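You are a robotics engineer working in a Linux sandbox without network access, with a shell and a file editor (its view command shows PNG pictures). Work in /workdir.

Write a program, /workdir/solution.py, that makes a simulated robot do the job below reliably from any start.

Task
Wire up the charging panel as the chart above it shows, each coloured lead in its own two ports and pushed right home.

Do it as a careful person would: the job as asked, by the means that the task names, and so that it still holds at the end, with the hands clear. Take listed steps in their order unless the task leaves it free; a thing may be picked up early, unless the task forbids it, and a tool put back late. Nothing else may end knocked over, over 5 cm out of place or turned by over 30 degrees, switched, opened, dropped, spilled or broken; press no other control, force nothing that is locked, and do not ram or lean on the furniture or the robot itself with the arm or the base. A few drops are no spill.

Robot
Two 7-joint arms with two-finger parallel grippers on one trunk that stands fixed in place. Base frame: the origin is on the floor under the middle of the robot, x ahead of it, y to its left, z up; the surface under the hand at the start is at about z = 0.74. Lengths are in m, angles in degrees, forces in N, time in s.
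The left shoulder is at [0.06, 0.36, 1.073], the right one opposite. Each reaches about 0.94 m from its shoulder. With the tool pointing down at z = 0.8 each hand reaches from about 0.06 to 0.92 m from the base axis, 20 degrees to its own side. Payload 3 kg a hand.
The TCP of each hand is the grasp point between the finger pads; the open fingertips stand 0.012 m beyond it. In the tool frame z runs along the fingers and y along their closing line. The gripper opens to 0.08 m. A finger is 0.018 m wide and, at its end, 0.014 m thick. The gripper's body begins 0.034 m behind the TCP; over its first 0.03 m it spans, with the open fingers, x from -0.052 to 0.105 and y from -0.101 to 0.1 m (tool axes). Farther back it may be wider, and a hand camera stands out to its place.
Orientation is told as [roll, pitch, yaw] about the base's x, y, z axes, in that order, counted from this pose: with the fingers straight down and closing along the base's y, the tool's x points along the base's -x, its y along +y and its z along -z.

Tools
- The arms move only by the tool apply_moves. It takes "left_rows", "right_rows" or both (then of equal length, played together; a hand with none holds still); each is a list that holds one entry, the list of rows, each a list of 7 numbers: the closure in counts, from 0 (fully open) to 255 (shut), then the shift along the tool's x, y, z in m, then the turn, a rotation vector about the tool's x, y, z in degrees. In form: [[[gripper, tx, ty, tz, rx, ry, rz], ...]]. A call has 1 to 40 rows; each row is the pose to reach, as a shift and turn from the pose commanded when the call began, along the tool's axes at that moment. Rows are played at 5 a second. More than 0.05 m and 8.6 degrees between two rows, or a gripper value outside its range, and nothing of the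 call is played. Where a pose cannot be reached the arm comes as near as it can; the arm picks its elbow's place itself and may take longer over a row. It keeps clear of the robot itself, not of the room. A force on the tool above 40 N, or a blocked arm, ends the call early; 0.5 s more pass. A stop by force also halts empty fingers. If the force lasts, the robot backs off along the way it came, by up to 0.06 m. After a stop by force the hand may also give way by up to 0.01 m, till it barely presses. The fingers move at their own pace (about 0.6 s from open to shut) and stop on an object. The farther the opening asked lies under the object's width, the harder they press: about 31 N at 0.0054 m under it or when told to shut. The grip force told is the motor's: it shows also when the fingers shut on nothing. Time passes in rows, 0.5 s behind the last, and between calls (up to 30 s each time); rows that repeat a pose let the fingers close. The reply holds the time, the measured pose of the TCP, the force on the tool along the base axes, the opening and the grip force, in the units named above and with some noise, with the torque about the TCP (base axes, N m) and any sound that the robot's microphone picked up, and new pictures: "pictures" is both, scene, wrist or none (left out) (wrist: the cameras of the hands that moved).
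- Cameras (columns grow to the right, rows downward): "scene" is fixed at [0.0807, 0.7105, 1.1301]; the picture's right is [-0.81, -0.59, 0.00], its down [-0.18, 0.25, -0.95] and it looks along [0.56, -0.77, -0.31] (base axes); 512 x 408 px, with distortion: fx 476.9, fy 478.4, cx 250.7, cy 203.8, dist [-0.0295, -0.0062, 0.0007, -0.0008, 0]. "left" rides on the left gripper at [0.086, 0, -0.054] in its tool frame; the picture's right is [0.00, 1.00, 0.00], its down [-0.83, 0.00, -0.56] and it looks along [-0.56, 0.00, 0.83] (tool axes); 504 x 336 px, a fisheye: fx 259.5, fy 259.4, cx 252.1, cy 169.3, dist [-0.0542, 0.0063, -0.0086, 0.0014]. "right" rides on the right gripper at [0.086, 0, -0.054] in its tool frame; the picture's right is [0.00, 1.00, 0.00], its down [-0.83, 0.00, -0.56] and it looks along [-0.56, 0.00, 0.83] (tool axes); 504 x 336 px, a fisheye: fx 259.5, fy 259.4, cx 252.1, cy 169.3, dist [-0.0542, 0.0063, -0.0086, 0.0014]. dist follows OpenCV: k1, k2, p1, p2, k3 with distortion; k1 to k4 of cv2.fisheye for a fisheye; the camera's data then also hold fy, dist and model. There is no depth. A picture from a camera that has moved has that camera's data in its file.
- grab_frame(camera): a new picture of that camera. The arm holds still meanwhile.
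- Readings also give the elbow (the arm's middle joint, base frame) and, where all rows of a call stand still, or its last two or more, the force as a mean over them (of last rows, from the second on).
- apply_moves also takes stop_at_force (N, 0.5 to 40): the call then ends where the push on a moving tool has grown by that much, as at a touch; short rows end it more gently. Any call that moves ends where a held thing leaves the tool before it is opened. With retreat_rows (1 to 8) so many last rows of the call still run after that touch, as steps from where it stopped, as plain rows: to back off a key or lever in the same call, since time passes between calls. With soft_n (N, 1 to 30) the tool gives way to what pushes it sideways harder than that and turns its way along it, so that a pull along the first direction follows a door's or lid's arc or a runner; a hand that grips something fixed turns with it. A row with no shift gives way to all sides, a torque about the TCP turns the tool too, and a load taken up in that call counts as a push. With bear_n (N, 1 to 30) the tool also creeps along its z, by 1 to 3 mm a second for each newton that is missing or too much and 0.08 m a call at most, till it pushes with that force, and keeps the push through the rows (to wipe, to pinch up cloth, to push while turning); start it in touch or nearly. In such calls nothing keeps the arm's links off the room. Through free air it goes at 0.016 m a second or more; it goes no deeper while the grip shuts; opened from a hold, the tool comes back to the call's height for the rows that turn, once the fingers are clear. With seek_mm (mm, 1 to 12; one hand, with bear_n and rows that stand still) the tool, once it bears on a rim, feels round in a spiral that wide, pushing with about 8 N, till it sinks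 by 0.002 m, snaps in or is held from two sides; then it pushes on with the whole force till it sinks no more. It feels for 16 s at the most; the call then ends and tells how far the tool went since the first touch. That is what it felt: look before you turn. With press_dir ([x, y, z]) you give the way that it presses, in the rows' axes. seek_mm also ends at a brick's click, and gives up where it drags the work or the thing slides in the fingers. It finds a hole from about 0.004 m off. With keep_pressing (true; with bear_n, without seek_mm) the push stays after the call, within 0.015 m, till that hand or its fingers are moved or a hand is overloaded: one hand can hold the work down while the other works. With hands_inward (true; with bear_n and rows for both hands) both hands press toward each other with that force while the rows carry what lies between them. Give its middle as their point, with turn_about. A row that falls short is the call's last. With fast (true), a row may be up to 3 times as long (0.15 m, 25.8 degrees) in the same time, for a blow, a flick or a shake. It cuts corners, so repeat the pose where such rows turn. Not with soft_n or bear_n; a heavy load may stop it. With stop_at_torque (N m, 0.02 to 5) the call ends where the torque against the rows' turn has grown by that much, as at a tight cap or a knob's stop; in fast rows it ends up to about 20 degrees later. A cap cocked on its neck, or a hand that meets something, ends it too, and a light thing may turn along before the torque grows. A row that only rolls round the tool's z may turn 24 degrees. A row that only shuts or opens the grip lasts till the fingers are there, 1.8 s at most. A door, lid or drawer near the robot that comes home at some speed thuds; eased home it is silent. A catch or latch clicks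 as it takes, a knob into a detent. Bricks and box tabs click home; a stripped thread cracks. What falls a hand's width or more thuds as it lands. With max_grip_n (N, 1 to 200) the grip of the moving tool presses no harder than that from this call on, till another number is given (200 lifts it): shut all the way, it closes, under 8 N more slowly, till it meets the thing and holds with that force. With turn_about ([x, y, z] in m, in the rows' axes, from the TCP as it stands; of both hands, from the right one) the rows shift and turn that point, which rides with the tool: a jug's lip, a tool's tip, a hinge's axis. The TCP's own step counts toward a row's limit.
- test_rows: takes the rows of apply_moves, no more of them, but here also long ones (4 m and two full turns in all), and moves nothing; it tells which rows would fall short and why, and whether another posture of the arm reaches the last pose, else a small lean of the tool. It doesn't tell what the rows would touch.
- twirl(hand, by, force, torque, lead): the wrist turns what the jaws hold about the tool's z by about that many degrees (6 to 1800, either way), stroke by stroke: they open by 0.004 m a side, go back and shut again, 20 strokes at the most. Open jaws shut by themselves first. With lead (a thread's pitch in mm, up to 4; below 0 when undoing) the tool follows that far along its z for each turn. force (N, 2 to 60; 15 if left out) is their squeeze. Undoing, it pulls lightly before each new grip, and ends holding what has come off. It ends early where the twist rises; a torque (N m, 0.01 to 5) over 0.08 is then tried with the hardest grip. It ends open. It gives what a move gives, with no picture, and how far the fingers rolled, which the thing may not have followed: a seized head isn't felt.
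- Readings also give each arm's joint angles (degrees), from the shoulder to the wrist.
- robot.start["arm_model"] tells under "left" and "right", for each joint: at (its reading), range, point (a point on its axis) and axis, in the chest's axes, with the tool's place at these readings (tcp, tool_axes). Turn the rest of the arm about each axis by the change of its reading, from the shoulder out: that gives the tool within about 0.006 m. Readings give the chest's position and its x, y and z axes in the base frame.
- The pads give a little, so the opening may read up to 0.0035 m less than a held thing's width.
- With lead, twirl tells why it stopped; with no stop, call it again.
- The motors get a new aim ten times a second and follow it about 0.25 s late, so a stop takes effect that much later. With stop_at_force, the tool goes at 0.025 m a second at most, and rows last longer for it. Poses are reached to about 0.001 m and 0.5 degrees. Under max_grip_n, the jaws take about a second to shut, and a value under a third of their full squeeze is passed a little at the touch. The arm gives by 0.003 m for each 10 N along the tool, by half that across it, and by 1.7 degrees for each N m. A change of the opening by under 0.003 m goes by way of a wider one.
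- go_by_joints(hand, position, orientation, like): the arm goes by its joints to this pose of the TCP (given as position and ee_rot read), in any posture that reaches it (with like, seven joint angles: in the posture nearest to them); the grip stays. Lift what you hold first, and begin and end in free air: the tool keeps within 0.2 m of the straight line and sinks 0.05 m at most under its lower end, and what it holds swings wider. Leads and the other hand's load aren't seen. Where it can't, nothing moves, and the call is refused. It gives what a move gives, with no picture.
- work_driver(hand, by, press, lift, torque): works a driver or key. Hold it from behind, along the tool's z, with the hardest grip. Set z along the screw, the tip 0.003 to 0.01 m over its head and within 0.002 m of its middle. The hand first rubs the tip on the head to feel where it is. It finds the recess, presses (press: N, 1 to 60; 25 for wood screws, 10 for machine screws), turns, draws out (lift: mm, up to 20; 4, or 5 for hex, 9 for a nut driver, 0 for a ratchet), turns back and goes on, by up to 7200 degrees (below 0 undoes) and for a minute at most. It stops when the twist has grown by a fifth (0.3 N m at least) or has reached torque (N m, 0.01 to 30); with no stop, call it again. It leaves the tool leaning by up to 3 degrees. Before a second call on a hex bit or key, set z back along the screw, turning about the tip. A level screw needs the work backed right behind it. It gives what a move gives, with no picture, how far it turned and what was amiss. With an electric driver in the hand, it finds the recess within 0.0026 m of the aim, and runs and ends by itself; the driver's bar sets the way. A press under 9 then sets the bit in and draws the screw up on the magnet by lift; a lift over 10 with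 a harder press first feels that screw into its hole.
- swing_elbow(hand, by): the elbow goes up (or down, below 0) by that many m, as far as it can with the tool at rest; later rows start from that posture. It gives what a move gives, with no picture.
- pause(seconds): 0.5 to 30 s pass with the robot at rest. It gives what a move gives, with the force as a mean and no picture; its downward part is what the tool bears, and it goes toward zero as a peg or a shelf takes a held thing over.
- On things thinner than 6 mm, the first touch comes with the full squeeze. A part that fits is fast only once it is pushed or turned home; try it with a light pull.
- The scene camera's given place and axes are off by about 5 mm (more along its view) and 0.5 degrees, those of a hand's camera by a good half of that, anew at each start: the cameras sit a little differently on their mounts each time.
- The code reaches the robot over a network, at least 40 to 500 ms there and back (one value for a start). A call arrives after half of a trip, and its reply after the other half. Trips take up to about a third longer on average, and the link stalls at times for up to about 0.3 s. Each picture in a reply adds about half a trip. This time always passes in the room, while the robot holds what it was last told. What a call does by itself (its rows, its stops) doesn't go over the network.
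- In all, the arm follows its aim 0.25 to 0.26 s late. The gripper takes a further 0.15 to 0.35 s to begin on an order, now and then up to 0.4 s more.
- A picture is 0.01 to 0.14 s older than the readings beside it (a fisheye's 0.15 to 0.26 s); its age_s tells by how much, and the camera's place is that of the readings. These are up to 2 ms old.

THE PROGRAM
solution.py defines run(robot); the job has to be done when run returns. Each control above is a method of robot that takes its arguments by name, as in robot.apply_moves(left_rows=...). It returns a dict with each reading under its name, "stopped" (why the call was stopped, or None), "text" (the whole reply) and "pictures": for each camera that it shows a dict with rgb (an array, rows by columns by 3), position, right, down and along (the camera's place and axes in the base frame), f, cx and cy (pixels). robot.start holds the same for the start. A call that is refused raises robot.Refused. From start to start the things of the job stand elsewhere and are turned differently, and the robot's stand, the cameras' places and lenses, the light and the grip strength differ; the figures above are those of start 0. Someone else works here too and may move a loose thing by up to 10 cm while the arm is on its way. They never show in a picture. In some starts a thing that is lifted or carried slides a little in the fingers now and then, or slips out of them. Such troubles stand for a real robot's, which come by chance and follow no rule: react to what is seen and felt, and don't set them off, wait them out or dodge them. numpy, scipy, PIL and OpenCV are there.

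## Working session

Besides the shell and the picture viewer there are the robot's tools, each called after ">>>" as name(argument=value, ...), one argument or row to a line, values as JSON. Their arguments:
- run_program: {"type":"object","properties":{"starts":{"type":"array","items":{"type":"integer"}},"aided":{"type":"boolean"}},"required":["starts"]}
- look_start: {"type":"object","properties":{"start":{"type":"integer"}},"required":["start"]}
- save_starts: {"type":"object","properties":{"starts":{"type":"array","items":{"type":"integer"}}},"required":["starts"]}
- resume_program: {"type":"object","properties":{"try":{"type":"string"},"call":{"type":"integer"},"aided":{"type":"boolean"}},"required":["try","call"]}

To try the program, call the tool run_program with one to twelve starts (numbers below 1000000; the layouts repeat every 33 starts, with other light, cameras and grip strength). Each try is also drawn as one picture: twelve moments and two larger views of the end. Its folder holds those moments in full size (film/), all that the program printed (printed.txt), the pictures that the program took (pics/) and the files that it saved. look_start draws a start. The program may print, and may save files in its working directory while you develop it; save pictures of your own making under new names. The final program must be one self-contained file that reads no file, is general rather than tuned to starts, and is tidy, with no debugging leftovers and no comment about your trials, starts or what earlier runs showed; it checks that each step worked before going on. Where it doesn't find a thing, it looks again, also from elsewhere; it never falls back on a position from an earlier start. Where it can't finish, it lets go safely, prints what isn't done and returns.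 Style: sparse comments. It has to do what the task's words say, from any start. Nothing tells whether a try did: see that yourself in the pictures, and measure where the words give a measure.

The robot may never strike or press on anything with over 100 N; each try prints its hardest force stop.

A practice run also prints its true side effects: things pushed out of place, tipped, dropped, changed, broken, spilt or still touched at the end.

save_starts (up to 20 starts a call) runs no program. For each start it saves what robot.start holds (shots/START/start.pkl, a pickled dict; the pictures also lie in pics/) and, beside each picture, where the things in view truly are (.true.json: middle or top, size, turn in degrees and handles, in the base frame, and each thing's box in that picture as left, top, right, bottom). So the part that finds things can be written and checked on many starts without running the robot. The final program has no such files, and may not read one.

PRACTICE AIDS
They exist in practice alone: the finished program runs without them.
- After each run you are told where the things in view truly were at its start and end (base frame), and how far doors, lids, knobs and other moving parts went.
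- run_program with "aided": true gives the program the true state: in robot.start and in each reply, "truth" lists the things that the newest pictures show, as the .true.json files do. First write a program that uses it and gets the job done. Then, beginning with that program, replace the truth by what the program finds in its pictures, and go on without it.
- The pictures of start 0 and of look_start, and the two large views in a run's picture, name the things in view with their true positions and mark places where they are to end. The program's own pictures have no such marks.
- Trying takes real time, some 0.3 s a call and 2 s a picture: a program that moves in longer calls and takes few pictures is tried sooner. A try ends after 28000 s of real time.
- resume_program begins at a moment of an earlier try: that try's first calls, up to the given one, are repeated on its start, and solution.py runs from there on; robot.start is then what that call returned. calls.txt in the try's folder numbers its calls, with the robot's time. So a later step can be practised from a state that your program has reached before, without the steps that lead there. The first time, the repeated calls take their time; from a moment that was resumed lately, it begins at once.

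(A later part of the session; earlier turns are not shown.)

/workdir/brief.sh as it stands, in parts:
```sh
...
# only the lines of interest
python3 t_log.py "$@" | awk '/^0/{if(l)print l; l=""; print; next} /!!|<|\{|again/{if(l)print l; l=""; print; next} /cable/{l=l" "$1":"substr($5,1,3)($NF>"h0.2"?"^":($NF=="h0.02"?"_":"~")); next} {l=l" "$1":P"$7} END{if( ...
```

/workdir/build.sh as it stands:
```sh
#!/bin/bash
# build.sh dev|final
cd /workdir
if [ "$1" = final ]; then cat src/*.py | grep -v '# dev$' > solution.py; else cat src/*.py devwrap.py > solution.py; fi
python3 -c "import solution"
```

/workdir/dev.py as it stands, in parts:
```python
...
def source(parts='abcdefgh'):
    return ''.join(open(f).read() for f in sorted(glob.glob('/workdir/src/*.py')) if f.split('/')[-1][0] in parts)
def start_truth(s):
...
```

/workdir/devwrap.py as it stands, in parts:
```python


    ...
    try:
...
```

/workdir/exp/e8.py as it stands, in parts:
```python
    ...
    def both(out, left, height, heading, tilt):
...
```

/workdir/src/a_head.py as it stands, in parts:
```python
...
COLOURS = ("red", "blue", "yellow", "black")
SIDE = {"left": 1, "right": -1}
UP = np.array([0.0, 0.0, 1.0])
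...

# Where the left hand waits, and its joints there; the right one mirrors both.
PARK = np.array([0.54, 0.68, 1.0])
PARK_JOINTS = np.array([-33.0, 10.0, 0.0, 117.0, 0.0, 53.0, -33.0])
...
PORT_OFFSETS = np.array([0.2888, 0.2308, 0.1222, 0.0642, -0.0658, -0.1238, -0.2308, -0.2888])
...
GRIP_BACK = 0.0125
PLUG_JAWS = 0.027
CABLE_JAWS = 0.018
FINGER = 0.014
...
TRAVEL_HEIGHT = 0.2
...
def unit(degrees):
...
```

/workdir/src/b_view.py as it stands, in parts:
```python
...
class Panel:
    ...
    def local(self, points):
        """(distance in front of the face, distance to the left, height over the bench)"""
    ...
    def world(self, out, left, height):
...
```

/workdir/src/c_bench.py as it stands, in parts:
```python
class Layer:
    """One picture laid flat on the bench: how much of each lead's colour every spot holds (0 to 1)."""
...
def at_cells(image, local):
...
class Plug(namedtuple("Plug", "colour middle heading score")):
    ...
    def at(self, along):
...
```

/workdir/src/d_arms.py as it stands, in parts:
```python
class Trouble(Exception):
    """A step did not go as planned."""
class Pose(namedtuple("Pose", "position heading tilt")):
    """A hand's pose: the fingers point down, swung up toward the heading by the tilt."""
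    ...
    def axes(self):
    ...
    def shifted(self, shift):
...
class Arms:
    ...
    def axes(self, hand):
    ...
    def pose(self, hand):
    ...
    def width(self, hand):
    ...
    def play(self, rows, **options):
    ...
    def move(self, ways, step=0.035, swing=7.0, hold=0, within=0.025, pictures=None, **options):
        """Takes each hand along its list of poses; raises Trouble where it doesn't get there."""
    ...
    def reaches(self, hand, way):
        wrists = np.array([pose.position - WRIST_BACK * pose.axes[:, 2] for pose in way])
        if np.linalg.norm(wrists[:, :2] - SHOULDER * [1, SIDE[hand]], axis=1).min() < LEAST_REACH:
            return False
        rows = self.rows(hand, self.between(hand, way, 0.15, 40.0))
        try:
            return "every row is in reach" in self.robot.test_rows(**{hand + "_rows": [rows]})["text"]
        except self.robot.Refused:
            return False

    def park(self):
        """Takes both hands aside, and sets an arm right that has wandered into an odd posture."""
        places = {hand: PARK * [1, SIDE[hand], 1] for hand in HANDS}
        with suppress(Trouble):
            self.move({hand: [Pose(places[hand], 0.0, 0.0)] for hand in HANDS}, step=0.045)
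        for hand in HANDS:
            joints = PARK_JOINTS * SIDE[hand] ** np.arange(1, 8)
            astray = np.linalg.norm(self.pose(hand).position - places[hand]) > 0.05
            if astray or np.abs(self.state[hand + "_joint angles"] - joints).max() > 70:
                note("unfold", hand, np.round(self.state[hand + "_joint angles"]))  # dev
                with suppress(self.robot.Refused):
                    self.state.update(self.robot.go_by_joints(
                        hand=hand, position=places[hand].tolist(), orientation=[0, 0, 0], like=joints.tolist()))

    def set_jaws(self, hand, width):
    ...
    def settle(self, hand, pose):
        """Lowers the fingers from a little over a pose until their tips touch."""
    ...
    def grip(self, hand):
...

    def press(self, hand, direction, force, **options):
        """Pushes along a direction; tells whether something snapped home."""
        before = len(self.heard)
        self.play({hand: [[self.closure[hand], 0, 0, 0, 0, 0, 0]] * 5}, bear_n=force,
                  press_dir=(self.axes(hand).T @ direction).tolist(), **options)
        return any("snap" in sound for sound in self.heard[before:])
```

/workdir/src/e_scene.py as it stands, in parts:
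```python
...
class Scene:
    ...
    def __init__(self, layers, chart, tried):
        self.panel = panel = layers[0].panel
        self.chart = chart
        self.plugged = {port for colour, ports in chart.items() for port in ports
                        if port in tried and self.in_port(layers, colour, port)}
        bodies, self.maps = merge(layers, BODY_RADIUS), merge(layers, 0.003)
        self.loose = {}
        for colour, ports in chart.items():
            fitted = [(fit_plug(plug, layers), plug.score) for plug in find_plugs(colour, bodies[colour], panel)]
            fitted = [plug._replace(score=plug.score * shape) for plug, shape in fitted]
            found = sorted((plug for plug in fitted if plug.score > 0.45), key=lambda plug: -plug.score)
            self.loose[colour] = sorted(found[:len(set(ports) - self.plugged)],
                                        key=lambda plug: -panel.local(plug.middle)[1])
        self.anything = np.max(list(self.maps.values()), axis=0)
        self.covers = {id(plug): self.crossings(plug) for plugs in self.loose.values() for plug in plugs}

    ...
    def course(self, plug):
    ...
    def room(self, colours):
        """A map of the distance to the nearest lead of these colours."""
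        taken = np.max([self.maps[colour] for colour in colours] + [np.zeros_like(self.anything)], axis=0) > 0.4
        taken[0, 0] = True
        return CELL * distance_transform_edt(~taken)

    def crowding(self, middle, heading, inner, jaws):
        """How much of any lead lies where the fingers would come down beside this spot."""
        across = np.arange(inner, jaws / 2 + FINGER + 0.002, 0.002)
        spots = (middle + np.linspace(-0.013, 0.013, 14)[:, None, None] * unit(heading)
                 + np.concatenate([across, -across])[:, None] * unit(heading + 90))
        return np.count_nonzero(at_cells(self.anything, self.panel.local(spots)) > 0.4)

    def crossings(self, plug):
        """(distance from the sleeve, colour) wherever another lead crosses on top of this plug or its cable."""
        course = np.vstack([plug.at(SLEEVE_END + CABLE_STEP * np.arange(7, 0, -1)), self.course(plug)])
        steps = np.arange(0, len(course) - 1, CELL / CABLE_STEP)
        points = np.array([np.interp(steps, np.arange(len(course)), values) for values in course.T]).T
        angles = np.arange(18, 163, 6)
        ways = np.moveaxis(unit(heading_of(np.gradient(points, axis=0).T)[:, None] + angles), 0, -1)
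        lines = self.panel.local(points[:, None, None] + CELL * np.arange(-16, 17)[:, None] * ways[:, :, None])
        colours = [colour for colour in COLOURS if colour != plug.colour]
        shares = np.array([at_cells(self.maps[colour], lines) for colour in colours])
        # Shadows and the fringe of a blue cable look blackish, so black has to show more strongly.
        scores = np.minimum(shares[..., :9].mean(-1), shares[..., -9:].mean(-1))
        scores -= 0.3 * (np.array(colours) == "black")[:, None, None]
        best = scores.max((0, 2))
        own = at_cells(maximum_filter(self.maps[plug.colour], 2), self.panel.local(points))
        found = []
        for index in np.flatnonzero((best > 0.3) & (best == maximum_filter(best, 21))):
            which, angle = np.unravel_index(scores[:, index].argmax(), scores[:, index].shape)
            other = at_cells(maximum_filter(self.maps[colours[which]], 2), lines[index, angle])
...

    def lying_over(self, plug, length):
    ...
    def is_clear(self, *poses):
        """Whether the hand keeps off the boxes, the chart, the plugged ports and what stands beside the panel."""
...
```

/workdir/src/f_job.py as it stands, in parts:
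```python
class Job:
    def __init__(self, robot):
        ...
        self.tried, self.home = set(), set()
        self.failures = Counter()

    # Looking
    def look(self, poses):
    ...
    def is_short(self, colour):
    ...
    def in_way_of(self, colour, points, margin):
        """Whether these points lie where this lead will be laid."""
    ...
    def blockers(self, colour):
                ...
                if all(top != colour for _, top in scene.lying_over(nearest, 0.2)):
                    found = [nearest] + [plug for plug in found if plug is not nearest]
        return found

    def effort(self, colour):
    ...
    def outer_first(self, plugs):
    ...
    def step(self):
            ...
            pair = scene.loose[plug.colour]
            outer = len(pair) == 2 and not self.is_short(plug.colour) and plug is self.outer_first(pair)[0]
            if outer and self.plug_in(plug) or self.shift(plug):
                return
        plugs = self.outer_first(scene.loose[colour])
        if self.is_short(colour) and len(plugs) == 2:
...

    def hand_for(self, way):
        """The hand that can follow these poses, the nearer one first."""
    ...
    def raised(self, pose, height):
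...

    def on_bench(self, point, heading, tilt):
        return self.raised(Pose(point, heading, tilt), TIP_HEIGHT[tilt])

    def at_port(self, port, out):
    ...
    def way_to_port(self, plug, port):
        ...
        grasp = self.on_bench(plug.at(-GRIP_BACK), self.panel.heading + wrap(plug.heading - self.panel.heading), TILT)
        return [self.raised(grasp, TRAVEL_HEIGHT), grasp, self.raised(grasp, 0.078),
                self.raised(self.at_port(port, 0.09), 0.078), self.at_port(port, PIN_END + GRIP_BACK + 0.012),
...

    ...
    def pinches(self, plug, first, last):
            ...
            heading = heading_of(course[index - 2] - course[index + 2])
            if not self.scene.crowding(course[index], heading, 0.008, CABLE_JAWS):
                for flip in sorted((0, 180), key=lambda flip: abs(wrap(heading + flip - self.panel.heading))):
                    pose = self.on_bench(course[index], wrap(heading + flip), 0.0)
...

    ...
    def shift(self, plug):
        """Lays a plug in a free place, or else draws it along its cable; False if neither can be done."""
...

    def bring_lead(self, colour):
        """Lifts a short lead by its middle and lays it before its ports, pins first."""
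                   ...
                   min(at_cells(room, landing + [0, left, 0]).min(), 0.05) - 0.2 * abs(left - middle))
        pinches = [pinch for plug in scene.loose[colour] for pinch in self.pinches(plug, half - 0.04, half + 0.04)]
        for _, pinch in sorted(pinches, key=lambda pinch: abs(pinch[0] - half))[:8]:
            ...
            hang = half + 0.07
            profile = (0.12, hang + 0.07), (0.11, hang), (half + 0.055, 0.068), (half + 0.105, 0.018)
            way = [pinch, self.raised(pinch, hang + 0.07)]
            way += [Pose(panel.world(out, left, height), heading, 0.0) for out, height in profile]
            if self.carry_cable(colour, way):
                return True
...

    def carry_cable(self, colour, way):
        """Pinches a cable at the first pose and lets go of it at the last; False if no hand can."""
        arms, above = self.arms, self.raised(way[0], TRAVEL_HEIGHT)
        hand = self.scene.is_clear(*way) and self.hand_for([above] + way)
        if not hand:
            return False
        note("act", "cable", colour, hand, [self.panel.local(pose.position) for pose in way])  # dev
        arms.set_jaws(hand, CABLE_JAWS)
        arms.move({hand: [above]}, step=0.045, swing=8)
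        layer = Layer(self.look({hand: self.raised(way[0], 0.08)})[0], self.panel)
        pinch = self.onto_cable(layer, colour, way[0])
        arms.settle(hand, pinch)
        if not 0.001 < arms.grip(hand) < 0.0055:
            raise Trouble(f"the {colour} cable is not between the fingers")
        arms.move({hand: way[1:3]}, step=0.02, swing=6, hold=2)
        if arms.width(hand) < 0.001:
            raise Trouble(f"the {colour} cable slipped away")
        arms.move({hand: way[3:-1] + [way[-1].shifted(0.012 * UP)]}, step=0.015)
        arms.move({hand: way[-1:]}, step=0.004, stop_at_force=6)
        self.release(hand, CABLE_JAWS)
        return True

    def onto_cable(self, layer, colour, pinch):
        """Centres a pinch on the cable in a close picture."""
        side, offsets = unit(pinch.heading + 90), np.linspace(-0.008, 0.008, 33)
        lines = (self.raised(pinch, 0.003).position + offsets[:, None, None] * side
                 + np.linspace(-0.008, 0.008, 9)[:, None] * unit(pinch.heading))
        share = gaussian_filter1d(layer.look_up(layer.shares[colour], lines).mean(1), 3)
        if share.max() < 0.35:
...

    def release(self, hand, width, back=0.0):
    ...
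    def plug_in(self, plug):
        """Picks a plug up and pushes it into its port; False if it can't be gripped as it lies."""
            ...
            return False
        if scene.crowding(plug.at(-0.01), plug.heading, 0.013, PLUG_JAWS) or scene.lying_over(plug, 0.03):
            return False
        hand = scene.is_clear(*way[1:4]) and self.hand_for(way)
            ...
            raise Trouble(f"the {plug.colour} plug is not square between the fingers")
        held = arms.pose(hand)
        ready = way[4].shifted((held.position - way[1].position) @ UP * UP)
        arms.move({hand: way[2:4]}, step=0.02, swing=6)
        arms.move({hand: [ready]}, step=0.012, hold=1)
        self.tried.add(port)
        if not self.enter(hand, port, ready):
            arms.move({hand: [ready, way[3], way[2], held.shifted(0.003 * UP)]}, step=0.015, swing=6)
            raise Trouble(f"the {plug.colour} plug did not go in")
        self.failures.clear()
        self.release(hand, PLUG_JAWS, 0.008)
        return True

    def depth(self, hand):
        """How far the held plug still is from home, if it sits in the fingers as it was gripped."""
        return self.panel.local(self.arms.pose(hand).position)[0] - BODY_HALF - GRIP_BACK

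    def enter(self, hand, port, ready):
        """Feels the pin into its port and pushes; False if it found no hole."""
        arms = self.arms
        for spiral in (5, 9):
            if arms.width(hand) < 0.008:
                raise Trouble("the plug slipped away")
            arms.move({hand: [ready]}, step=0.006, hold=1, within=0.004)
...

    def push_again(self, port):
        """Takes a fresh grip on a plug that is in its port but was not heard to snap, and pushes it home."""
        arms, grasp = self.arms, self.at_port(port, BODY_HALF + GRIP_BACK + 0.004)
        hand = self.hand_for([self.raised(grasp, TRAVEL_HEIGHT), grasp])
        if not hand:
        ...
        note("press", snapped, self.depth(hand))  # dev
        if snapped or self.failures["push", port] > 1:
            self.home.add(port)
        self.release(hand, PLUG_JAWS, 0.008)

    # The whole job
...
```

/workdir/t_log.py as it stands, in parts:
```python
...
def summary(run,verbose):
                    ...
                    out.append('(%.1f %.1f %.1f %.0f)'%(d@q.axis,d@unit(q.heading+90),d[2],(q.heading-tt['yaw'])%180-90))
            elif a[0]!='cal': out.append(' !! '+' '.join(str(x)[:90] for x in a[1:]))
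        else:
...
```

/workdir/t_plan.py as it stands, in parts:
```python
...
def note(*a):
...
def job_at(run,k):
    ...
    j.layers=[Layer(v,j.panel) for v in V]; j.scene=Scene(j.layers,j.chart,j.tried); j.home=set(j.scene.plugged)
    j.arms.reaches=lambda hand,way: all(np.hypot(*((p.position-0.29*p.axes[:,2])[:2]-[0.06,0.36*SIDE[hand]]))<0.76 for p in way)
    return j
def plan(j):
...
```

View /workdir/v/m.png

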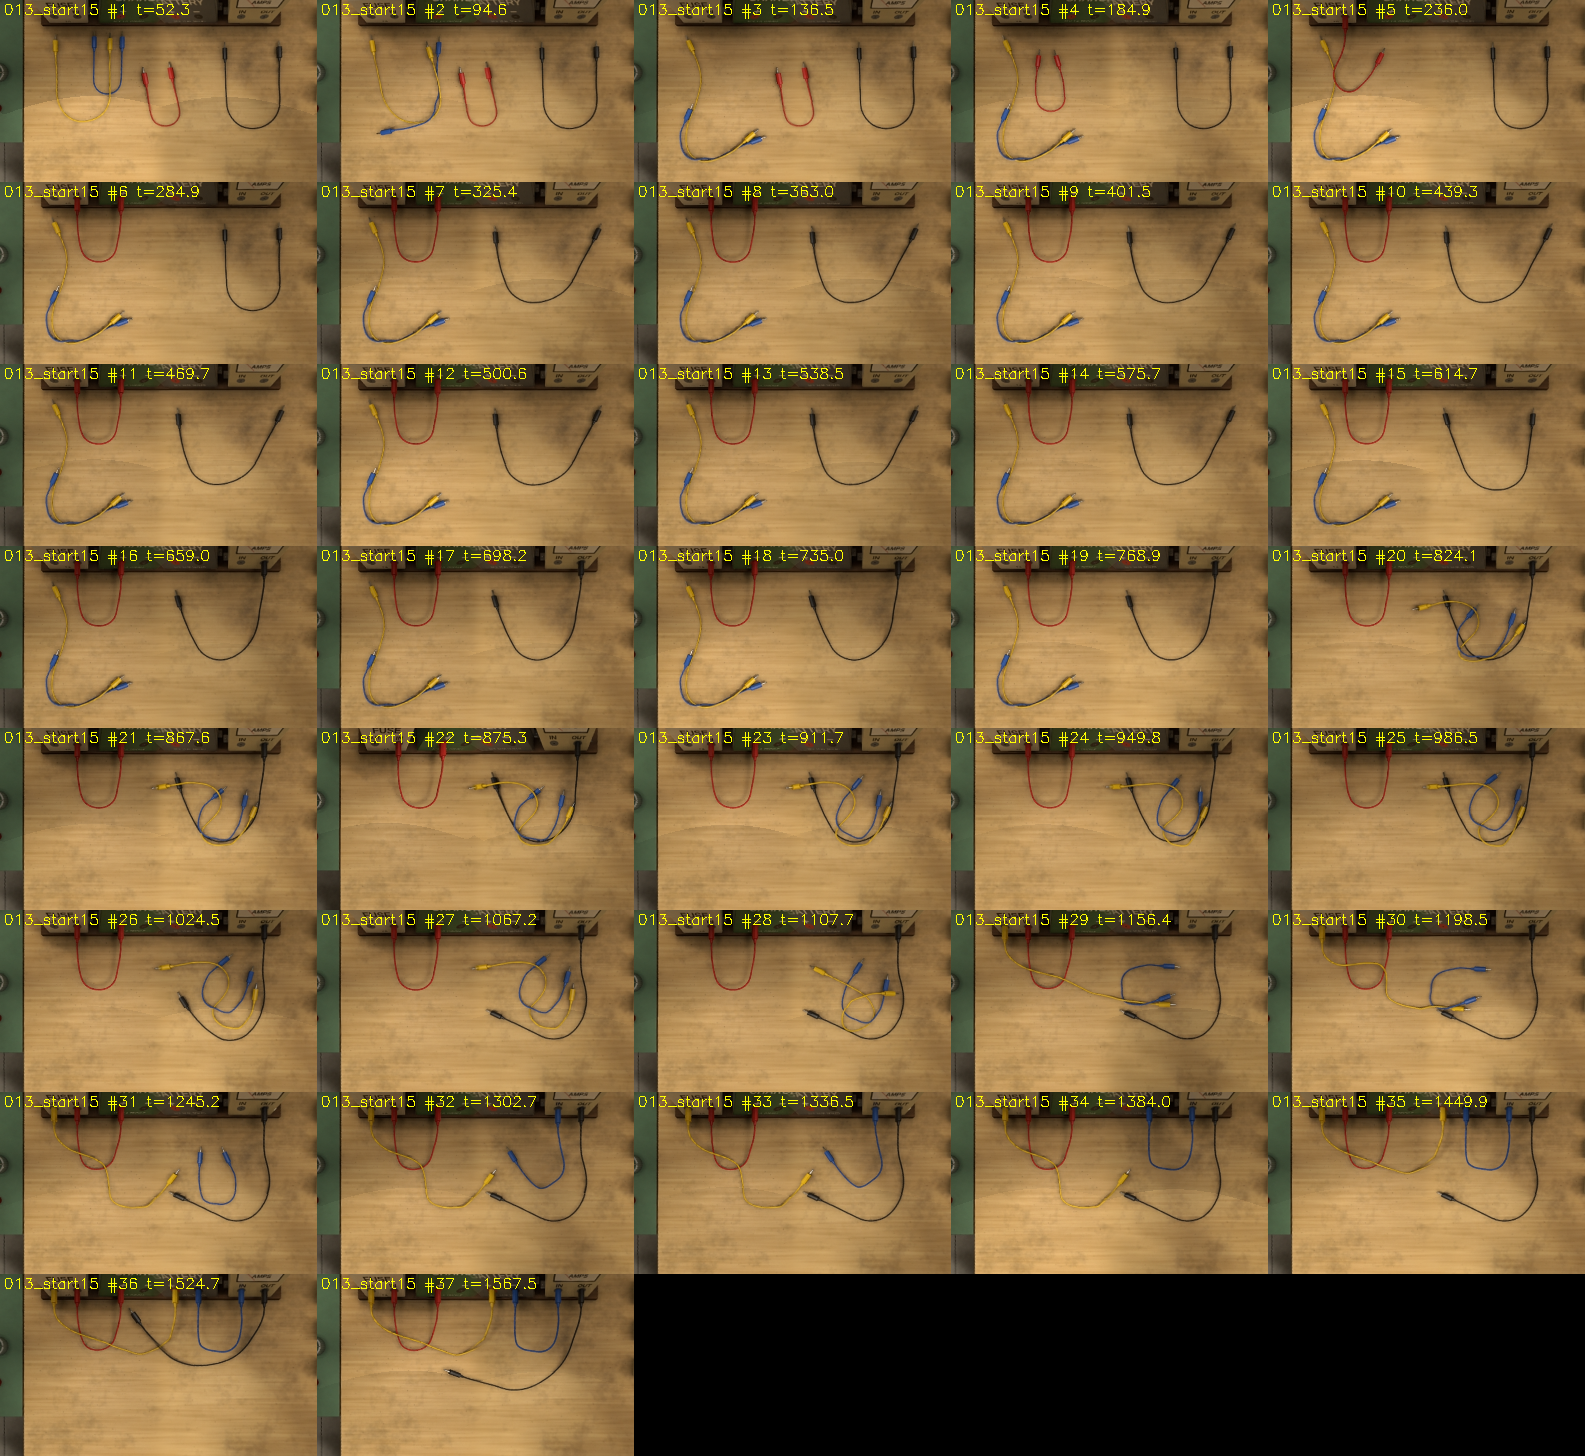

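```bash
cd /workdir && cat > edit.py <<'EOF'
def sub(f,a,b):
    s=open(f).read(); assert s.count(a)==1,(f,a,s.count(a)); open(f,'w').write(s.replace(a,b))
def between(f,a,b,new):
    s=open(f).read(); i=s.index(a); j=s.index(b,i); open(f,'w').write(s[:i]+new+s[j:])
A,B,C,D,E,F=('/workdir/src/'+n+'.py' for n in ('a_head','b_view','c_bench','d_arms','e_scene','f_job'))
EOF
python3 - <<'EOF'
from edit import *
sub(A,"# Where the left hand waits, and its joints there; the right one mirrors both.","# Where the left hand waits (the right one opposite), and an arm's joints there.")
sub(D,'''            joints = PARK_JOINTS * SIDE[hand] ** np.arange(1, 8)
''','')
sub(D,'"_joint angles"] - joints).max() > 70','"_joint angles"] - PARK_JOINTS).max() > 70')
sub(D,'like=joints.tolist()','like=PARK_JOINTS.tolist()')
sub(D,'''        rows = self.rows(hand, self.between(hand, way, 0.15, 40.0))
''','''        for coarse in (1, 2, 4, 8):
            rows = self.rows(hand, self.between(hand, way, 0.02 * coarse, 6.0 * coarse))
            if len(rows) <= 40:
                break
''')
between(D,'    def press(','\x00' if 0 else 'return any("snap"','''    def press(self, hand, direction, force, **options):
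        """Pushes along a direction; tells whether something snapped home."""
        before = len(self.heard)
        reply = self.play({hand: [[self.closure[hand], 0, 0, 0, 0, 0, 0]] * 5}, bear_n=force,
                          press_dir=(self.axes(hand).T @ direction).tolist(), **options)
        if "out of reach" in reply["text"]:
            raise Trouble("the arm cannot push any farther")
        ''')

between(E,'    def crowding(','    def crossings(','''    def is_crowded(self, colour, middle, heading, inner, jaws):
        """Whether any lead lies where the fingers would come down beside this spot, or another one between them."""
        across = np.arange(-jaws / 2 - FINGER - 0.001, jaws / 2 + FINGER + 0.002, 0.002)
        spots = self.panel.local(middle + np.linspace(-0.013, 0.013, 14)[:, None, None] * unit(heading)
                                 + across[:, None] * unit(heading + 90))
        own = at_cells(self.maps[colour], spots)
        foreign = np.max([at_cells(self.maps[other], spots) for other in COLOURS if other != colour], axis=0)
        beside = np.abs(across) > inner
        return (np.maximum(own, foreign)[:, beside] > 0.4).any() or (foreign > np.maximum(own, 0.62)).sum() > 6

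''')
sub(E,'''        self.anything = np.max(list(self.maps.values()), axis=0)
''','')
sub(E,'''        taken = np.max([self.maps[colour] for colour in colours] + [np.zeros_like(self.anything)], axis=0) > 0.4
''','''        taken = np.max([self.maps[colour] for colour in colours], axis=0) > 0.4
''')
sub(F,'''            if not self.scene.crowding(course[index], heading, 0.008, CABLE_JAWS):
''','''            missed = any(np.linalg.norm((course[index] - spot)[:2]) < 0.012 for spot in self.missed)
            if not missed and not self.scene.is_crowded(plug.colour, course[index], heading, 0.007, CABLE_JAWS):
''')
sub(F,'''        if scene.crowding(plug.at(-0.01), plug.heading, 0.013, PLUG_JAWS) or scene.lying_over(plug, 0.03):
''','''        if scene.is_crowded(plug.colour, plug.at(-0.01), plug.heading, 0.012, PLUG_JAWS) or scene.lying_over(plug, 0.03):
''')
sub(F,'''        self.failures = Counter()
''','''        self.failures, self.missed = Counter(), []
''')
sub(F,'''                    found = [nearest] + [plug for plug in found if plug is not nearest]
        return found
''','''                    found = [nearest] + [plug for plug in found if plug is not nearest]
        return sorted(found, key=lambda plug: (self.is_short(plug.colour), bool(scene.lying_over(plug, 0.15))))
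''')
sub(F,'''            outer = len(pair) == 2 and not self.is_short(plug.colour) and plug is self.outer_first(pair)[0]
            if outer and self.plug_in(plug) or self.shift(plug):
                return
''','''            if len(pair) == 2 and self.is_short(plug.colour) and self.bring_lead(plug.colour, clear_of=colour):
                return
            outer = len(pair) == 2 and not self.is_short(plug.colour) and plug is self.outer_first(pair)[0]
            if outer and self.plug_in(plug) or self.shift(plug):
                return
''')
between(F,'    def bring_lead(','        pinches = [pinch for plug in scene.loose[colour]','''    def landing(self, colour, clear_of):
        """Where to lay a short lead: (out, left) of its plugs, before its ports or else out of another lead's way."""
        middle = PORT_OFFSETS[list(self.chart[colour])].mean()
        outs, lefts = (np.arange(0.115, 0.28, 0.02), np.arange(-0.26, 0.27, 0.01)) if clear_of else (
            [0.115, 0.13], middle + np.linspace(-0.035, 0.035, 15))
        places = np.array([[out, left, 0] for out in outs for left in lefts])
        room = self.scene.room([other for other in COLOURS if other != colour])
        plugs = places[:, None] + [[out, side, 0] for out in (-0.025, 0, 0.025) for side in (-0.042, 0.042)]
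        cable = places[:, None] + [[0.07, -0.04, 0], [0.07, 0.04, 0], [0.11, -0.035, 0], [0.11, 0.035, 0], [0.135, 0, 0]]
        cost = 20 * np.linalg.norm(places - [0.115, middle, 0], axis=1) + 100 * np.maximum(0.045 - at_cells(room, plugs), 0).sum(1)
        cost += 50 * np.maximum(0.02 - at_cells(room, cable), 0).sum(1)
        if clear_of:
            cost += 30 * self.in_way_of(clear_of, self.panel.world(*np.moveaxis(plugs, -1, 0)[..., None]), 0.02).any(1)
        return places[cost.argmin(), :2]

    def bring_lead(self, colour, clear_of=None):
        """Lifts a short lead by its middle and lays it down again pins first; False if it can't be pinched."""
        scene, panel, half = self.scene, self.panel, self.lengths[colour] / 2
        front, left = self.landing(colour, clear_of)
''')
sub(F,'''            profile = (0.12, hang + 0.07), (0.11, hang), (half + 0.055, 0.068), (half + 0.105, 0.018)
            way = [pinch, self.raised(pinch, hang + 0.07)]
            way += [Pose(panel.world(out, left, height), heading, 0.0) for out, height in profile]
''','''            profile = (0.005, hang + 0.07), (-0.005, hang), (half - 0.06, 0.068), (half - 0.01, 0.018)
            way = [pinch, self.raised(pinch, hang + 0.07)]
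            way += [Pose(panel.world(front + out, left, height), heading, 0.0) for out, height in profile]
''')
between(F,'    def carry_cable(','    def onto_cable(','''    def carry_cable(self, colour, way):
        """Pinches a cable at the first pose and lets go of it at the last; False if no hand can."""
        arms, above = self.arms, self.over(way[0])
        hand = self.scene.is_clear(*way) and self.hand_for([above] + way)
        if not hand:
            return False
        note("act", "cable", colour, hand, [self.panel.local(pose.position) for pose in way])  # dev
        self.missed.append(way[0].position)
        arms.set_jaws(hand, CABLE_JAWS)
        arms.move({hand: [above]}, step=0.045, swing=8)
        layer = Layer(self.look({hand: self.raised(way[0], 0.08)})[0], self.panel)
        arms.settle(hand, self.onto_cable(layer, colour, way[0]))
        if not 0.001 < arms.grip(hand) < 0.0055:
            raise Trouble(f"the {colour} cable is not between the fingers")
        # Should the cable catch on the way, a plug of it that is in its port needs another push.
        seated = self.home.intersection(self.chart[colour])
        self.home -= seated
        arms.move({hand: way[1:3]}, step=0.02, swing=6, hold=2)
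        if arms.width(hand) < 0.001:
            raise Trouble(f"the {colour} cable slipped away")
        arms.move({hand: way[3:-1] + [way[-1].shifted(0.012 * UP)]}, step=0.015)
        self.home |= seated
        self.missed.clear()
        arms.move({hand: way[-1:]}, step=0.004, stop_at_force=6)
        self.release(hand, CABLE_JAWS)
        return True

''')
sub(F,'''    def on_bench(self''','''    def over(self, pose):
        """The pose raised to where the hand can come in over everything; lower away from the boxes."""
        return self.raised(pose, np.interp(self.panel.local(pose.position)[0], [0.12, 0.2], [TRAVEL_HEIGHT, 0.13]))

    def on_bench(self''')
sub(F,'return [self.raised(grasp, TRAVEL_HEIGHT), grasp, self.raised(grasp, 0.078),','return [self.over(grasp), grasp, self.raised(grasp, 0.078),')
between(F,'        held = arms.pose(hand)','    def depth(','''        held = arms.pose(hand)
        if not arms.reaches(hand, way[2:]):
            raise Trouble(f"the arm cannot take the {plug.colour} plug to its port from here")
        ready = way[4].shifted((held.position - way[1].position) @ UP * UP)
        self.tried.add(port)
        try:
            arms.move({hand: way[2:4]}, step=0.02, swing=6)
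            arms.move({hand: [ready]}, step=0.012, hold=1)
            snapped = self.enter(hand, ready)
        except Trouble:
            if self.depth(hand) > 0.012 and arms.width(hand) > 0.008:
                here = arms.pose(hand).shifted(-0.015 * self.panel.into)
                arms.move({hand: [here, self.raised(here, 0.078), way[2], held.shifted(0.006 * UP)]}, step=0.015, swing=6)
            raise
        self.failures.clear()
        self.missed.clear()
        self.release(hand, PLUG_JAWS, 0.008)
        if snapped:
            self.home.add(port)
        return True

''')
between(F,'    def enter(','    def push_again(','''    def enter(self, hand, ready):
        """Feels the pin into its port and pushes; tells whether it snapped home."""
        arms = self.arms
        for spiral in (5, 9):
            if arms.width(hand) < 0.008:
                raise Trouble("the plug slipped away")
            arms.move({hand: [ready]}, step=0.006, hold=1, within=0.004)
            snapped = arms.press(hand, self.panel.into, 16, seek_mm=spiral)
            note("press", snapped, self.depth(hand))  # dev
            if not snapped and self.depth(hand) < 0.012:
                snapped = arms.press(hand, self.panel.into, 26)
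                note("press", snapped, self.depth(hand))  # dev
            if snapped or self.depth(hand) < 0.01:
                return snapped
            arms.move({hand: [arms.pose(hand).shifted(-0.012 * self.panel.into)]}, step=0.006)
        raise Trouble("the plug did not go in")

''')
sub(F,'''        if snapped or self.failures["push", port] > 1:
            self.home.add(port)
        self.release(hand, PLUG_JAWS, 0.008)
''','''        self.release(hand, PLUG_JAWS, 0.008)
        if snapped or self.failures["push", port] > 1:
            self.home.add(port)
''')
sub(F,"hand = self.hand_for([self.raised(grasp, TRAVEL_HEIGHT), grasp])","hand = self.hand_for([self.raised(grasp, TRAVEL_HEIGHT), grasp, self.at_port(port, GRIP_BACK)])")
sub('t_log.py',"elif a[0]!='cal': out.append(' !! '","elif a[0]=='unfold': out.append(' U'+a[1][0])\n            elif a[0]!='cal': out.append(' !! '")
EOF
python3 - <<'EOF'
import re
s=open('/workdir/t_plan.py').read()
s=s.replace("j.arms.reaches=lambda hand,way: all(np.hypot(*((p.position-0.29*p.axes[:,2])[:2]-[0.06,0.36*SIDE[hand]]))<0.76 for p in way)","j.arms.reaches=lambda hand,way: all(0.31<np.hypot(*((p.position-0.29*p.axes[:,2])[:2]-[0.06,0.36*SIDE[hand]]))<0.76 for p in way)")
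open('/workdir/t_plan.py','w').write(s)
EOF
cat > /tmp/t6.py <<'EOF'
import sys; sys.path.insert(0,'/workdir')
from t_plan import *
for r,ks in (('013_start15',(1,2,7,20,26,29)),('013_start16',(1,4,5,12))):
  for k in ks:
    j=job_at(r,k); s=j.scene
    print(r,k,{c:j.effort(c) for c in ('red','blue') if s.loose[c]},{(c,i):[(o,int(1e3*d)) for d,o in s.lying_over(p,0.2)] for c,ps in s.loose.items() for i,p in enumerate(ps) if s.lying_over(p,0.2)})
    a=plan(j); print('    ',a[1:4] if isinstance(a,tuple) else a, (np.round(a[4][0][:2],2),np.round(a[4][-1][:2],2),round(a[4][1][2],2)) if isinstance(a,tuple) and a[1]=='cable' else '')
j=job_at('013_start15',1); print(j.landing('blue','red'),j.landing('blue',None),j.landing('red','blue'))
EOF
python3 /tmp/t6.py; python3 t_show.py 4 2.4 013_start16:3:7
```

```text
013_start15 1 {'red': np.float64(3.0), 'blue': np.float64(3.0)} {('blue', 0): [('yellow', 153)], ('blue', 1): [('yellow', 138)]}
     ('cable', 'yellow', 'right') (array([0.1 , 0.14]), array([0.31, 0.07]), np.float64(0.07))
013_start15 2 {'red': np.float64(1.0), 'blue': np.float64(1.0)} {('blue', 0): [('yellow', 199)]}
     ('cable', 'yellow', 'left') (array([0.15, 0.11]), array([0.37, 0.18]), np.float64(0.1))
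013_start15 7 {'blue': 0.0} {}
     there is no way to take hold of the blue lead 
013_start15 20 {'blue': 0.0} {('yellow', 1): [('black', -56)], ('black', 0): [('yellow', -26), ('blue', 71), ('yellow', 107), ('blue', 158)]}
     ('cable', 'blue', 'right') (array([ 0.15, -0.11]), array([ 0.15, -0.15]), np.float64(0.02))
013_start15 26 {'blue': 0.5} {('blue', 0): [('yellow', -6)], ('yellow', 1): [('blue', 199)]}
     ('cable', 'blue', 'right') (array([ 0.19, -0.24]), array([0.16, 0.08]), np.float64(0.1))
013_start15 29 {'blue': np.float64(3.0)} {('blue', 1): [('yellow', 189)], ('yellow', 0): [('blue', 29)]}
     ('cable', 'yellow', 'right') (array([ 0.18, -0.01]), array([0.21, 0.06]), np.float64(0.02))
013_start16 1 {'red': np.float64(3.0), 'blue': np.float64(1.0)} {}
     ('cable', 'black', 'right') (array([ 0.11, -0.13]), array([ 0.27, -0.01]), np.float64(0.07))
013_start16 4 {'red': np.float64(1.0), 'blue': 0.0} {('black', 1): [('blue', 47), ('blue', 75)]}
     ('cable', 'blue', 'right') (array([ 0.14, -0.15]), array([ 0.19, -0.16]), np.float64(0.07))
013_start16 5 {'red': np.float64(1.0), 'blue': 0.0} {('black', 1): [('blue', 30), ('blue', 95)]}
     ('cable', 'blue', 'right') (array([ 0.19, -0.16]), array([ 0.28, -0.18]), np.float64(0.07))
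013_start16 12 {} {}
     ('cable', 'black', 'right') (array([ 0.26, -0.02]), array([0.31, 0.02]), np.float64(0.07))
[ 0.155 -0.19 ] [ 0.13  -0.187] [0.275 0.05 ]
```

View /workdir/v/m.png

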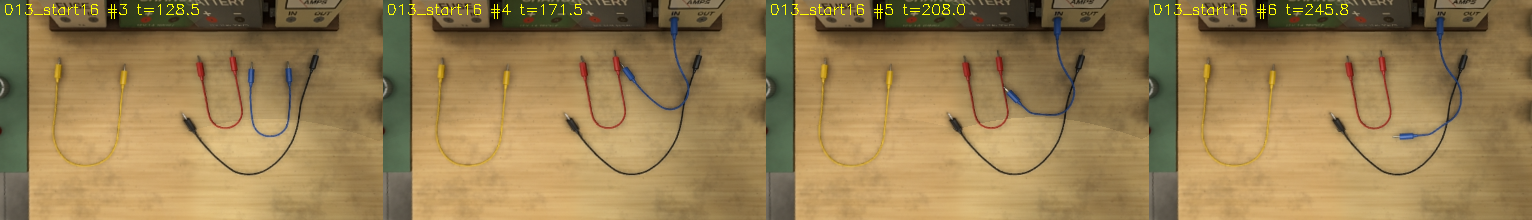

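```bash
cd /workdir && ./build.sh dev && wc -l src/*.py solution.py && cat src/a_head.py src/b_view.py
```

```text
    74 src/a_head.py
   161 src/b_view.py
   156 src/c_bench.py
   134 src/d_arms.py
   125 src/e_scene.py
   495 src/f_job.py
  1170 solution.py
  2315 total
"""Wires the charging panel as its chart shows: every lead into its two ports, pushed home."""
from collections import Counter, namedtuple
from contextlib import suppress
from itertools import islice

import cv2
import numpy as np
from scipy.ndimage import distance_transform_edt, gaussian_filter1d, map_coordinates, maximum_filter
from scipy.optimize import least_squares, minimize
from scipy.spatial.transform import Rotation

HANDS = ("left", "right")
COLOURS = ("red", "blue", "yellow", "black")
SIDE = {"left": 1, "right": -1}
UP = np.array([0.0, 0.0, 1.0])
DOWN = np.diag([-1.0, 1.0, -1.0])
FULL_WIDTH = 0.08

# With the wrist close to the shoulder the arm is too folded to move truly.
SHOULDER = np.array([0.06, 0.36])
WRIST_BACK = 0.29
LEAST_REACH = 0.31

# Where the left hand waits (the right one opposite), and an arm's joints there.
PARK = np.array([0.54, 0.68, 1.0])
PARK_JOINTS = np.array([-33.0, 10.0, 0.0, 117.0, 0.0, 53.0, -33.0])

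# The panel: its ports along the face (from the middle of the row, leftmost first) and the chart behind it.
PORT_OFFSETS = np.array([0.2888, 0.2308, 0.1222, 0.0642, -0.0658, -0.1238, -0.2308, -0.2888])
PORT_RADIUS = 0.0105
PORT_HEIGHT = 0.046
CHART_DEPTH = 0.109
CHART_HEIGHT = 0.289
CHART_OFFSETS = np.array([0.168, 0.125, 0.069, 0.026, -0.03, -0.073, -0.129, -0.172])
BOX_HEIGHT = 0.145
BASE_LIP = 0.022

# The part of the bench that is mapped, and the steps of the maps and of a traced cable.
BENCH_DEPTH = 0.48
BENCH_HALF = 0.43
BENCH_LEFT_EDGE = 0.387
CELL = 0.001
CABLE_STEP = 0.008

# A plug, along its axis from the middle of its body.
BODY_RADIUS = 0.0075
BODY_HALF = 0.016
SLEEVE_END = -0.026
PIN_END = 0.034

# Plugs are gripped at the back with a tilted hand, which keeps its body off the boxes when they are home.
TILT = 28.0
GRIP_BACK = 0.0125
PLUG_JAWS = 0.027
CABLE_JAWS = 0.018
FINGER = 0.014
TIP_HEIGHT = {0.0: 0.0123, TILT: 0.015}
TRAVEL_HEIGHT = 0.2
WORK_HALF = 0.43
MOST_STEPS = 40


def unit(degrees):
    return np.array([np.cos(np.radians(degrees)), np.sin(np.radians(degrees)), np.zeros_like(degrees)])


def wrap(degrees):
    return (degrees + 180.0) % 360.0 - 180.0


def turn(axis, degrees):
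    return Rotation.from_euler(axis, degrees, degrees=True).as_matrix()


class View:
    """A hand camera's picture with its fisheye model, corrected by the camera's mounting error."""

    def __init__(self, picture, hand, mount):
        self.hand = hand
        self.rgb = np.asarray(picture["rgb"], np.float32)
        self.focal = np.array([picture["f"], picture["fy"]])
        self.centre = np.array([picture["cx"], picture["cy"]])
        self.dist = np.asarray(picture["dist"], float)
        left, _, right = np.linalg.svd(np.array([picture["right"], picture["down"], picture["along"]], float))
        self.given = np.asarray(picture["position"], float), left @ right
        self.remount(mount)

    def remount(self, mount):
        position, axes = self.given
        self.position = position + axes.T @ mount[:3]
        self.axes = Rotation.from_rotvec(mount[3:]).as_matrix() @ axes

    def project(self, points):
        local = (np.asarray(points) - self.position) @ self.axes.T
        radius = np.hypot(local[..., 0], local[..., 1])
        angle = np.minimum(np.arctan2(radius, local[..., 2]), 1.3)
        sq, k = angle * angle, self.dist
        bent = angle * (1 + sq * (k[0] + sq * (k[1] + sq * (k[2] + sq * k[3]))))
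        return local[..., :2] * (bent / np.maximum(radius, 1e-9))[..., None] * self.focal + self.centre

    def sees(self, pixels):
        """True inside the lens circle and clear of the hand's own fingers and body."""
        rows, cols = self.rgb.shape[:2]
        u, v = pixels[..., 0], pixels[..., 1]
        inside = np.hypot(u - self.centre[0], v - self.centre[1]) < 0.95 * self.focal[0]
        return inside & (u > 2) & (u < cols - 3) & (v > 2) & (v < self.centre[1] + 0.24 * self.focal[1])

    def sample(self, points, image=None):
        pixels = self.project(points).astype(np.float32)
        image = self.rgb if image is None else image
        return cv2.remap(image, pixels[..., 0], pixels[..., 1], cv2.INTER_LINEAR, borderMode=cv2.BORDER_REPLICATE)


def grid(origin, across, down, cols, rows):
    """The points of a plane, laid out like a picture."""
    return origin + np.arange(cols)[None, :, None] * across + np.arange(rows)[:, None, None] * down


def disc_response(rgb, radius):
    """How much each pixel looks like the middle of an evenly coloured disc (radius in pixels)."""
    level = np.log(rgb + 8.0)
    half = int(1.5 * radius) + 1
    r = np.hypot(*np.mgrid[-half:half + 1, -half:half + 1]) / radius
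    means, spread = [], 0.0
    for inner, outer in ((0.35, 0.85), (1.15, 1.45)):
        ring = np.clip(np.minimum(r - inner, outer - r) * radius + 0.5, 0, 1).astype(np.float32)
        ring /= ring.sum()
        mean = cv2.filter2D(level, -1, ring)
        means.append(mean)
        spread = spread + np.sqrt(np.maximum(cv2.filter2D(level * level, -1, ring) - mean * mean, 0).sum(2))
    contrast = np.linalg.norm(means[0] - means[1], axis=2)
    return contrast / (contrast + spread + 0.05)


class Panel:
    """The row of ports: its middle and the heading that leads into them."""

    def __init__(self, x, y, z, heading):
        self.middle = np.array([x, y, z])
        self.heading = heading
        self.into, self.left = unit(heading), unit(heading + 90)
        self.ports = self.middle + PORT_OFFSETS[:, None] * self.left
        self.bench = z - PORT_HEIGHT

    def local(self, points):
        """(distance in front of the face, distance to the left, height over the bench)"""
        d = np.asarray(points) - self.middle
        return np.stack([-d @ self.into, d @ self.left, d[..., 2] + PORT_HEIGHT], -1)

    def world(self, out, left, height):
        return self.middle - out * self.into + left * self.left + (height - PORT_HEIGHT) * UP


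def search_panel(views):
    """Sweeps upright planes through the room for the one on which the eight ports line up."""
    step, cols, rows = 0.003, 400, 44
    shifts = np.round((PORT_OFFSETS[0] - PORT_OFFSETS) / step).astype(int)
    best = (0.0, None)
    for heading in (0, -4, 4, -8, 8, -12, 12):
        for x in np.arange(0.62, 0.93, 0.01):
            plane = grid(np.array([x, 0, 0.85]) + 0.6 * unit(heading + 90), -step * unit(heading + 90), -step * UP,
                         cols, rows)
            found = [maximum_filter(disc_response(v.sample(plane), PORT_RADIUS / step), 3) * v.sees(v.project(plane))
                     for v in views]
            found = np.mean(np.square(found), axis=0)
            score = sum(found[:, s:cols - shifts[-1] + s] for s in shifts) / len(shifts)
            row, col = np.unravel_index(score.argmax(), score.shape)
            if score[row, col] > best[0]:
                best = score[row, col], Panel(*(plane[row, col] - PORT_OFFSETS[0] * unit(heading + 90)), heading)
        if best[0] > 0.3:
            break
    return best


def sight_ports(view, panel, within):
    """(view, port, pixel) for every empty port that shows near where it is expected."""
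    step, half = 0.0005, 64
    angles = np.radians(np.arange(0, 360, 10))
    circle = PORT_RADIUS * (np.cos(angles)[:, None] * panel.left + np.sin(angles)[:, None] * UP)
    sightings = []
    for index, port in enumerate(panel.ports):
        sight = port - view.position
        if not view.sees(view.project(port + 1.3 * circle)).all() or sight @ panel.into < 0.5 * np.linalg.norm(sight):
            continue
        patch = grid(port + half * step * (panel.left + UP), -step * panel.left, -step * UP, 2 * half + 1, 2 * half + 1)
        response = disc_response(view.sample(patch), PORT_RADIUS / step)
        near = np.linalg.norm(patch - port, axis=2) < within
        peak = np.unravel_index((response * near).argmax(), response.shape)
        if response[peak] < 0.5:
            continue

        def rim(shift, start=patch[peak]):
            middle = start + 0.001 * (shift[0] * panel.left + shift[1] * UP)
            inner, outer = view.sample(middle + np.array([0.88 * circle, 1.12 * circle]))
            return -np.linalg.norm((inner - outer).mean(0))

        shift = minimize(rim, [0, 0], method="Nelder-Mead",
                         options={"initial_simplex": [[0, 0], [1, 0], [0, 1]], "xatol": 0.03, "fatol": 1e-2}).x
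        sightings.append((view, index, view.project(patch[peak] + 0.001 * (shift[0] * panel.left + shift[1] * UP))))
    return sightings


def adjust(sightings, panel, mounts, bench=None):
    """Fits the panel's place and both cameras' mounting errors, to the felt height of the bench too if given."""
    usual = np.tile([0.003] * 3 + [0.005] * 3, 2)
    views = {view for view, _, _ in sightings}

    def errors(values):
        ports = Panel(*values[:4]).ports
        for view in views:
            view.remount(values[4:].reshape(2, 6)[HANDS.index(view.hand)])
        misses = [(view.project(ports[index]) - pixel) / 0.3 for view, index, pixel in sightings]
        felt = 0.0 if bench is None else (values[2] - PORT_HEIGHT - bench) / 0.0002
        return np.concatenate(misses + [values[4:] / usual, np.full(20, felt)])

    start = np.concatenate([panel.middle, [panel.heading], *(mounts[hand] for hand in HANDS)])
    fit = least_squares(errors, start, loss="soft_l1", x_scale=np.concatenate([[0.003] * 3, [0.5], usual]))
    return Panel(*fit.x[:4]), dict(zip(HANDS, fit.x[4:].reshape(2, 6)))


def read_chart(view, panel):
    """Each colour's two ports, from the row of dots on the chart; None unless every colour shows twice."""
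    step = 0.002
    plane = grid(panel.world(-CHART_DEPTH, 0.23, CHART_HEIGHT + 0.04), -step * panel.left, -step * UP, 230, 75)
    rgb = view.sample(plane)
    response = maximum_filter(disc_response(rgb, 0.008 / step) * view.sees(view.project(plane)), 3)
    shifts = np.round((CHART_OFFSETS[0] - CHART_OFFSETS) / step).astype(int)
    score = sum(response[:40, s:230 - shifts[-1] + s] for s in shifts)
    row, col = np.unravel_index(score.argmax(), score.shape)
    paper = np.percentile(rgb[row + 12:, col:col + shifts[-1]], 70, axis=(0, 1))
    dots = cv2.blur(rgb, (3, 3))[row, col + shifts] / paper
    inks = np.array([[0.85, 0.2, 0.2], [0.22, 0.42, 0.85], [0.98, 0.82, 0.2], [0.15, 0.15, 0.15]])
    misses = np.linalg.norm(dots[:, None] - inks, axis=2)
    chart = {colour: tuple(np.flatnonzero(misses.argmin(1) == i).tolist()) for i, colour in enumerate(COLOURS)}
    return chart if misses.min(1).max() < 0.35 and all(len(ports) == 2 for ports in chart.values()) else None
```

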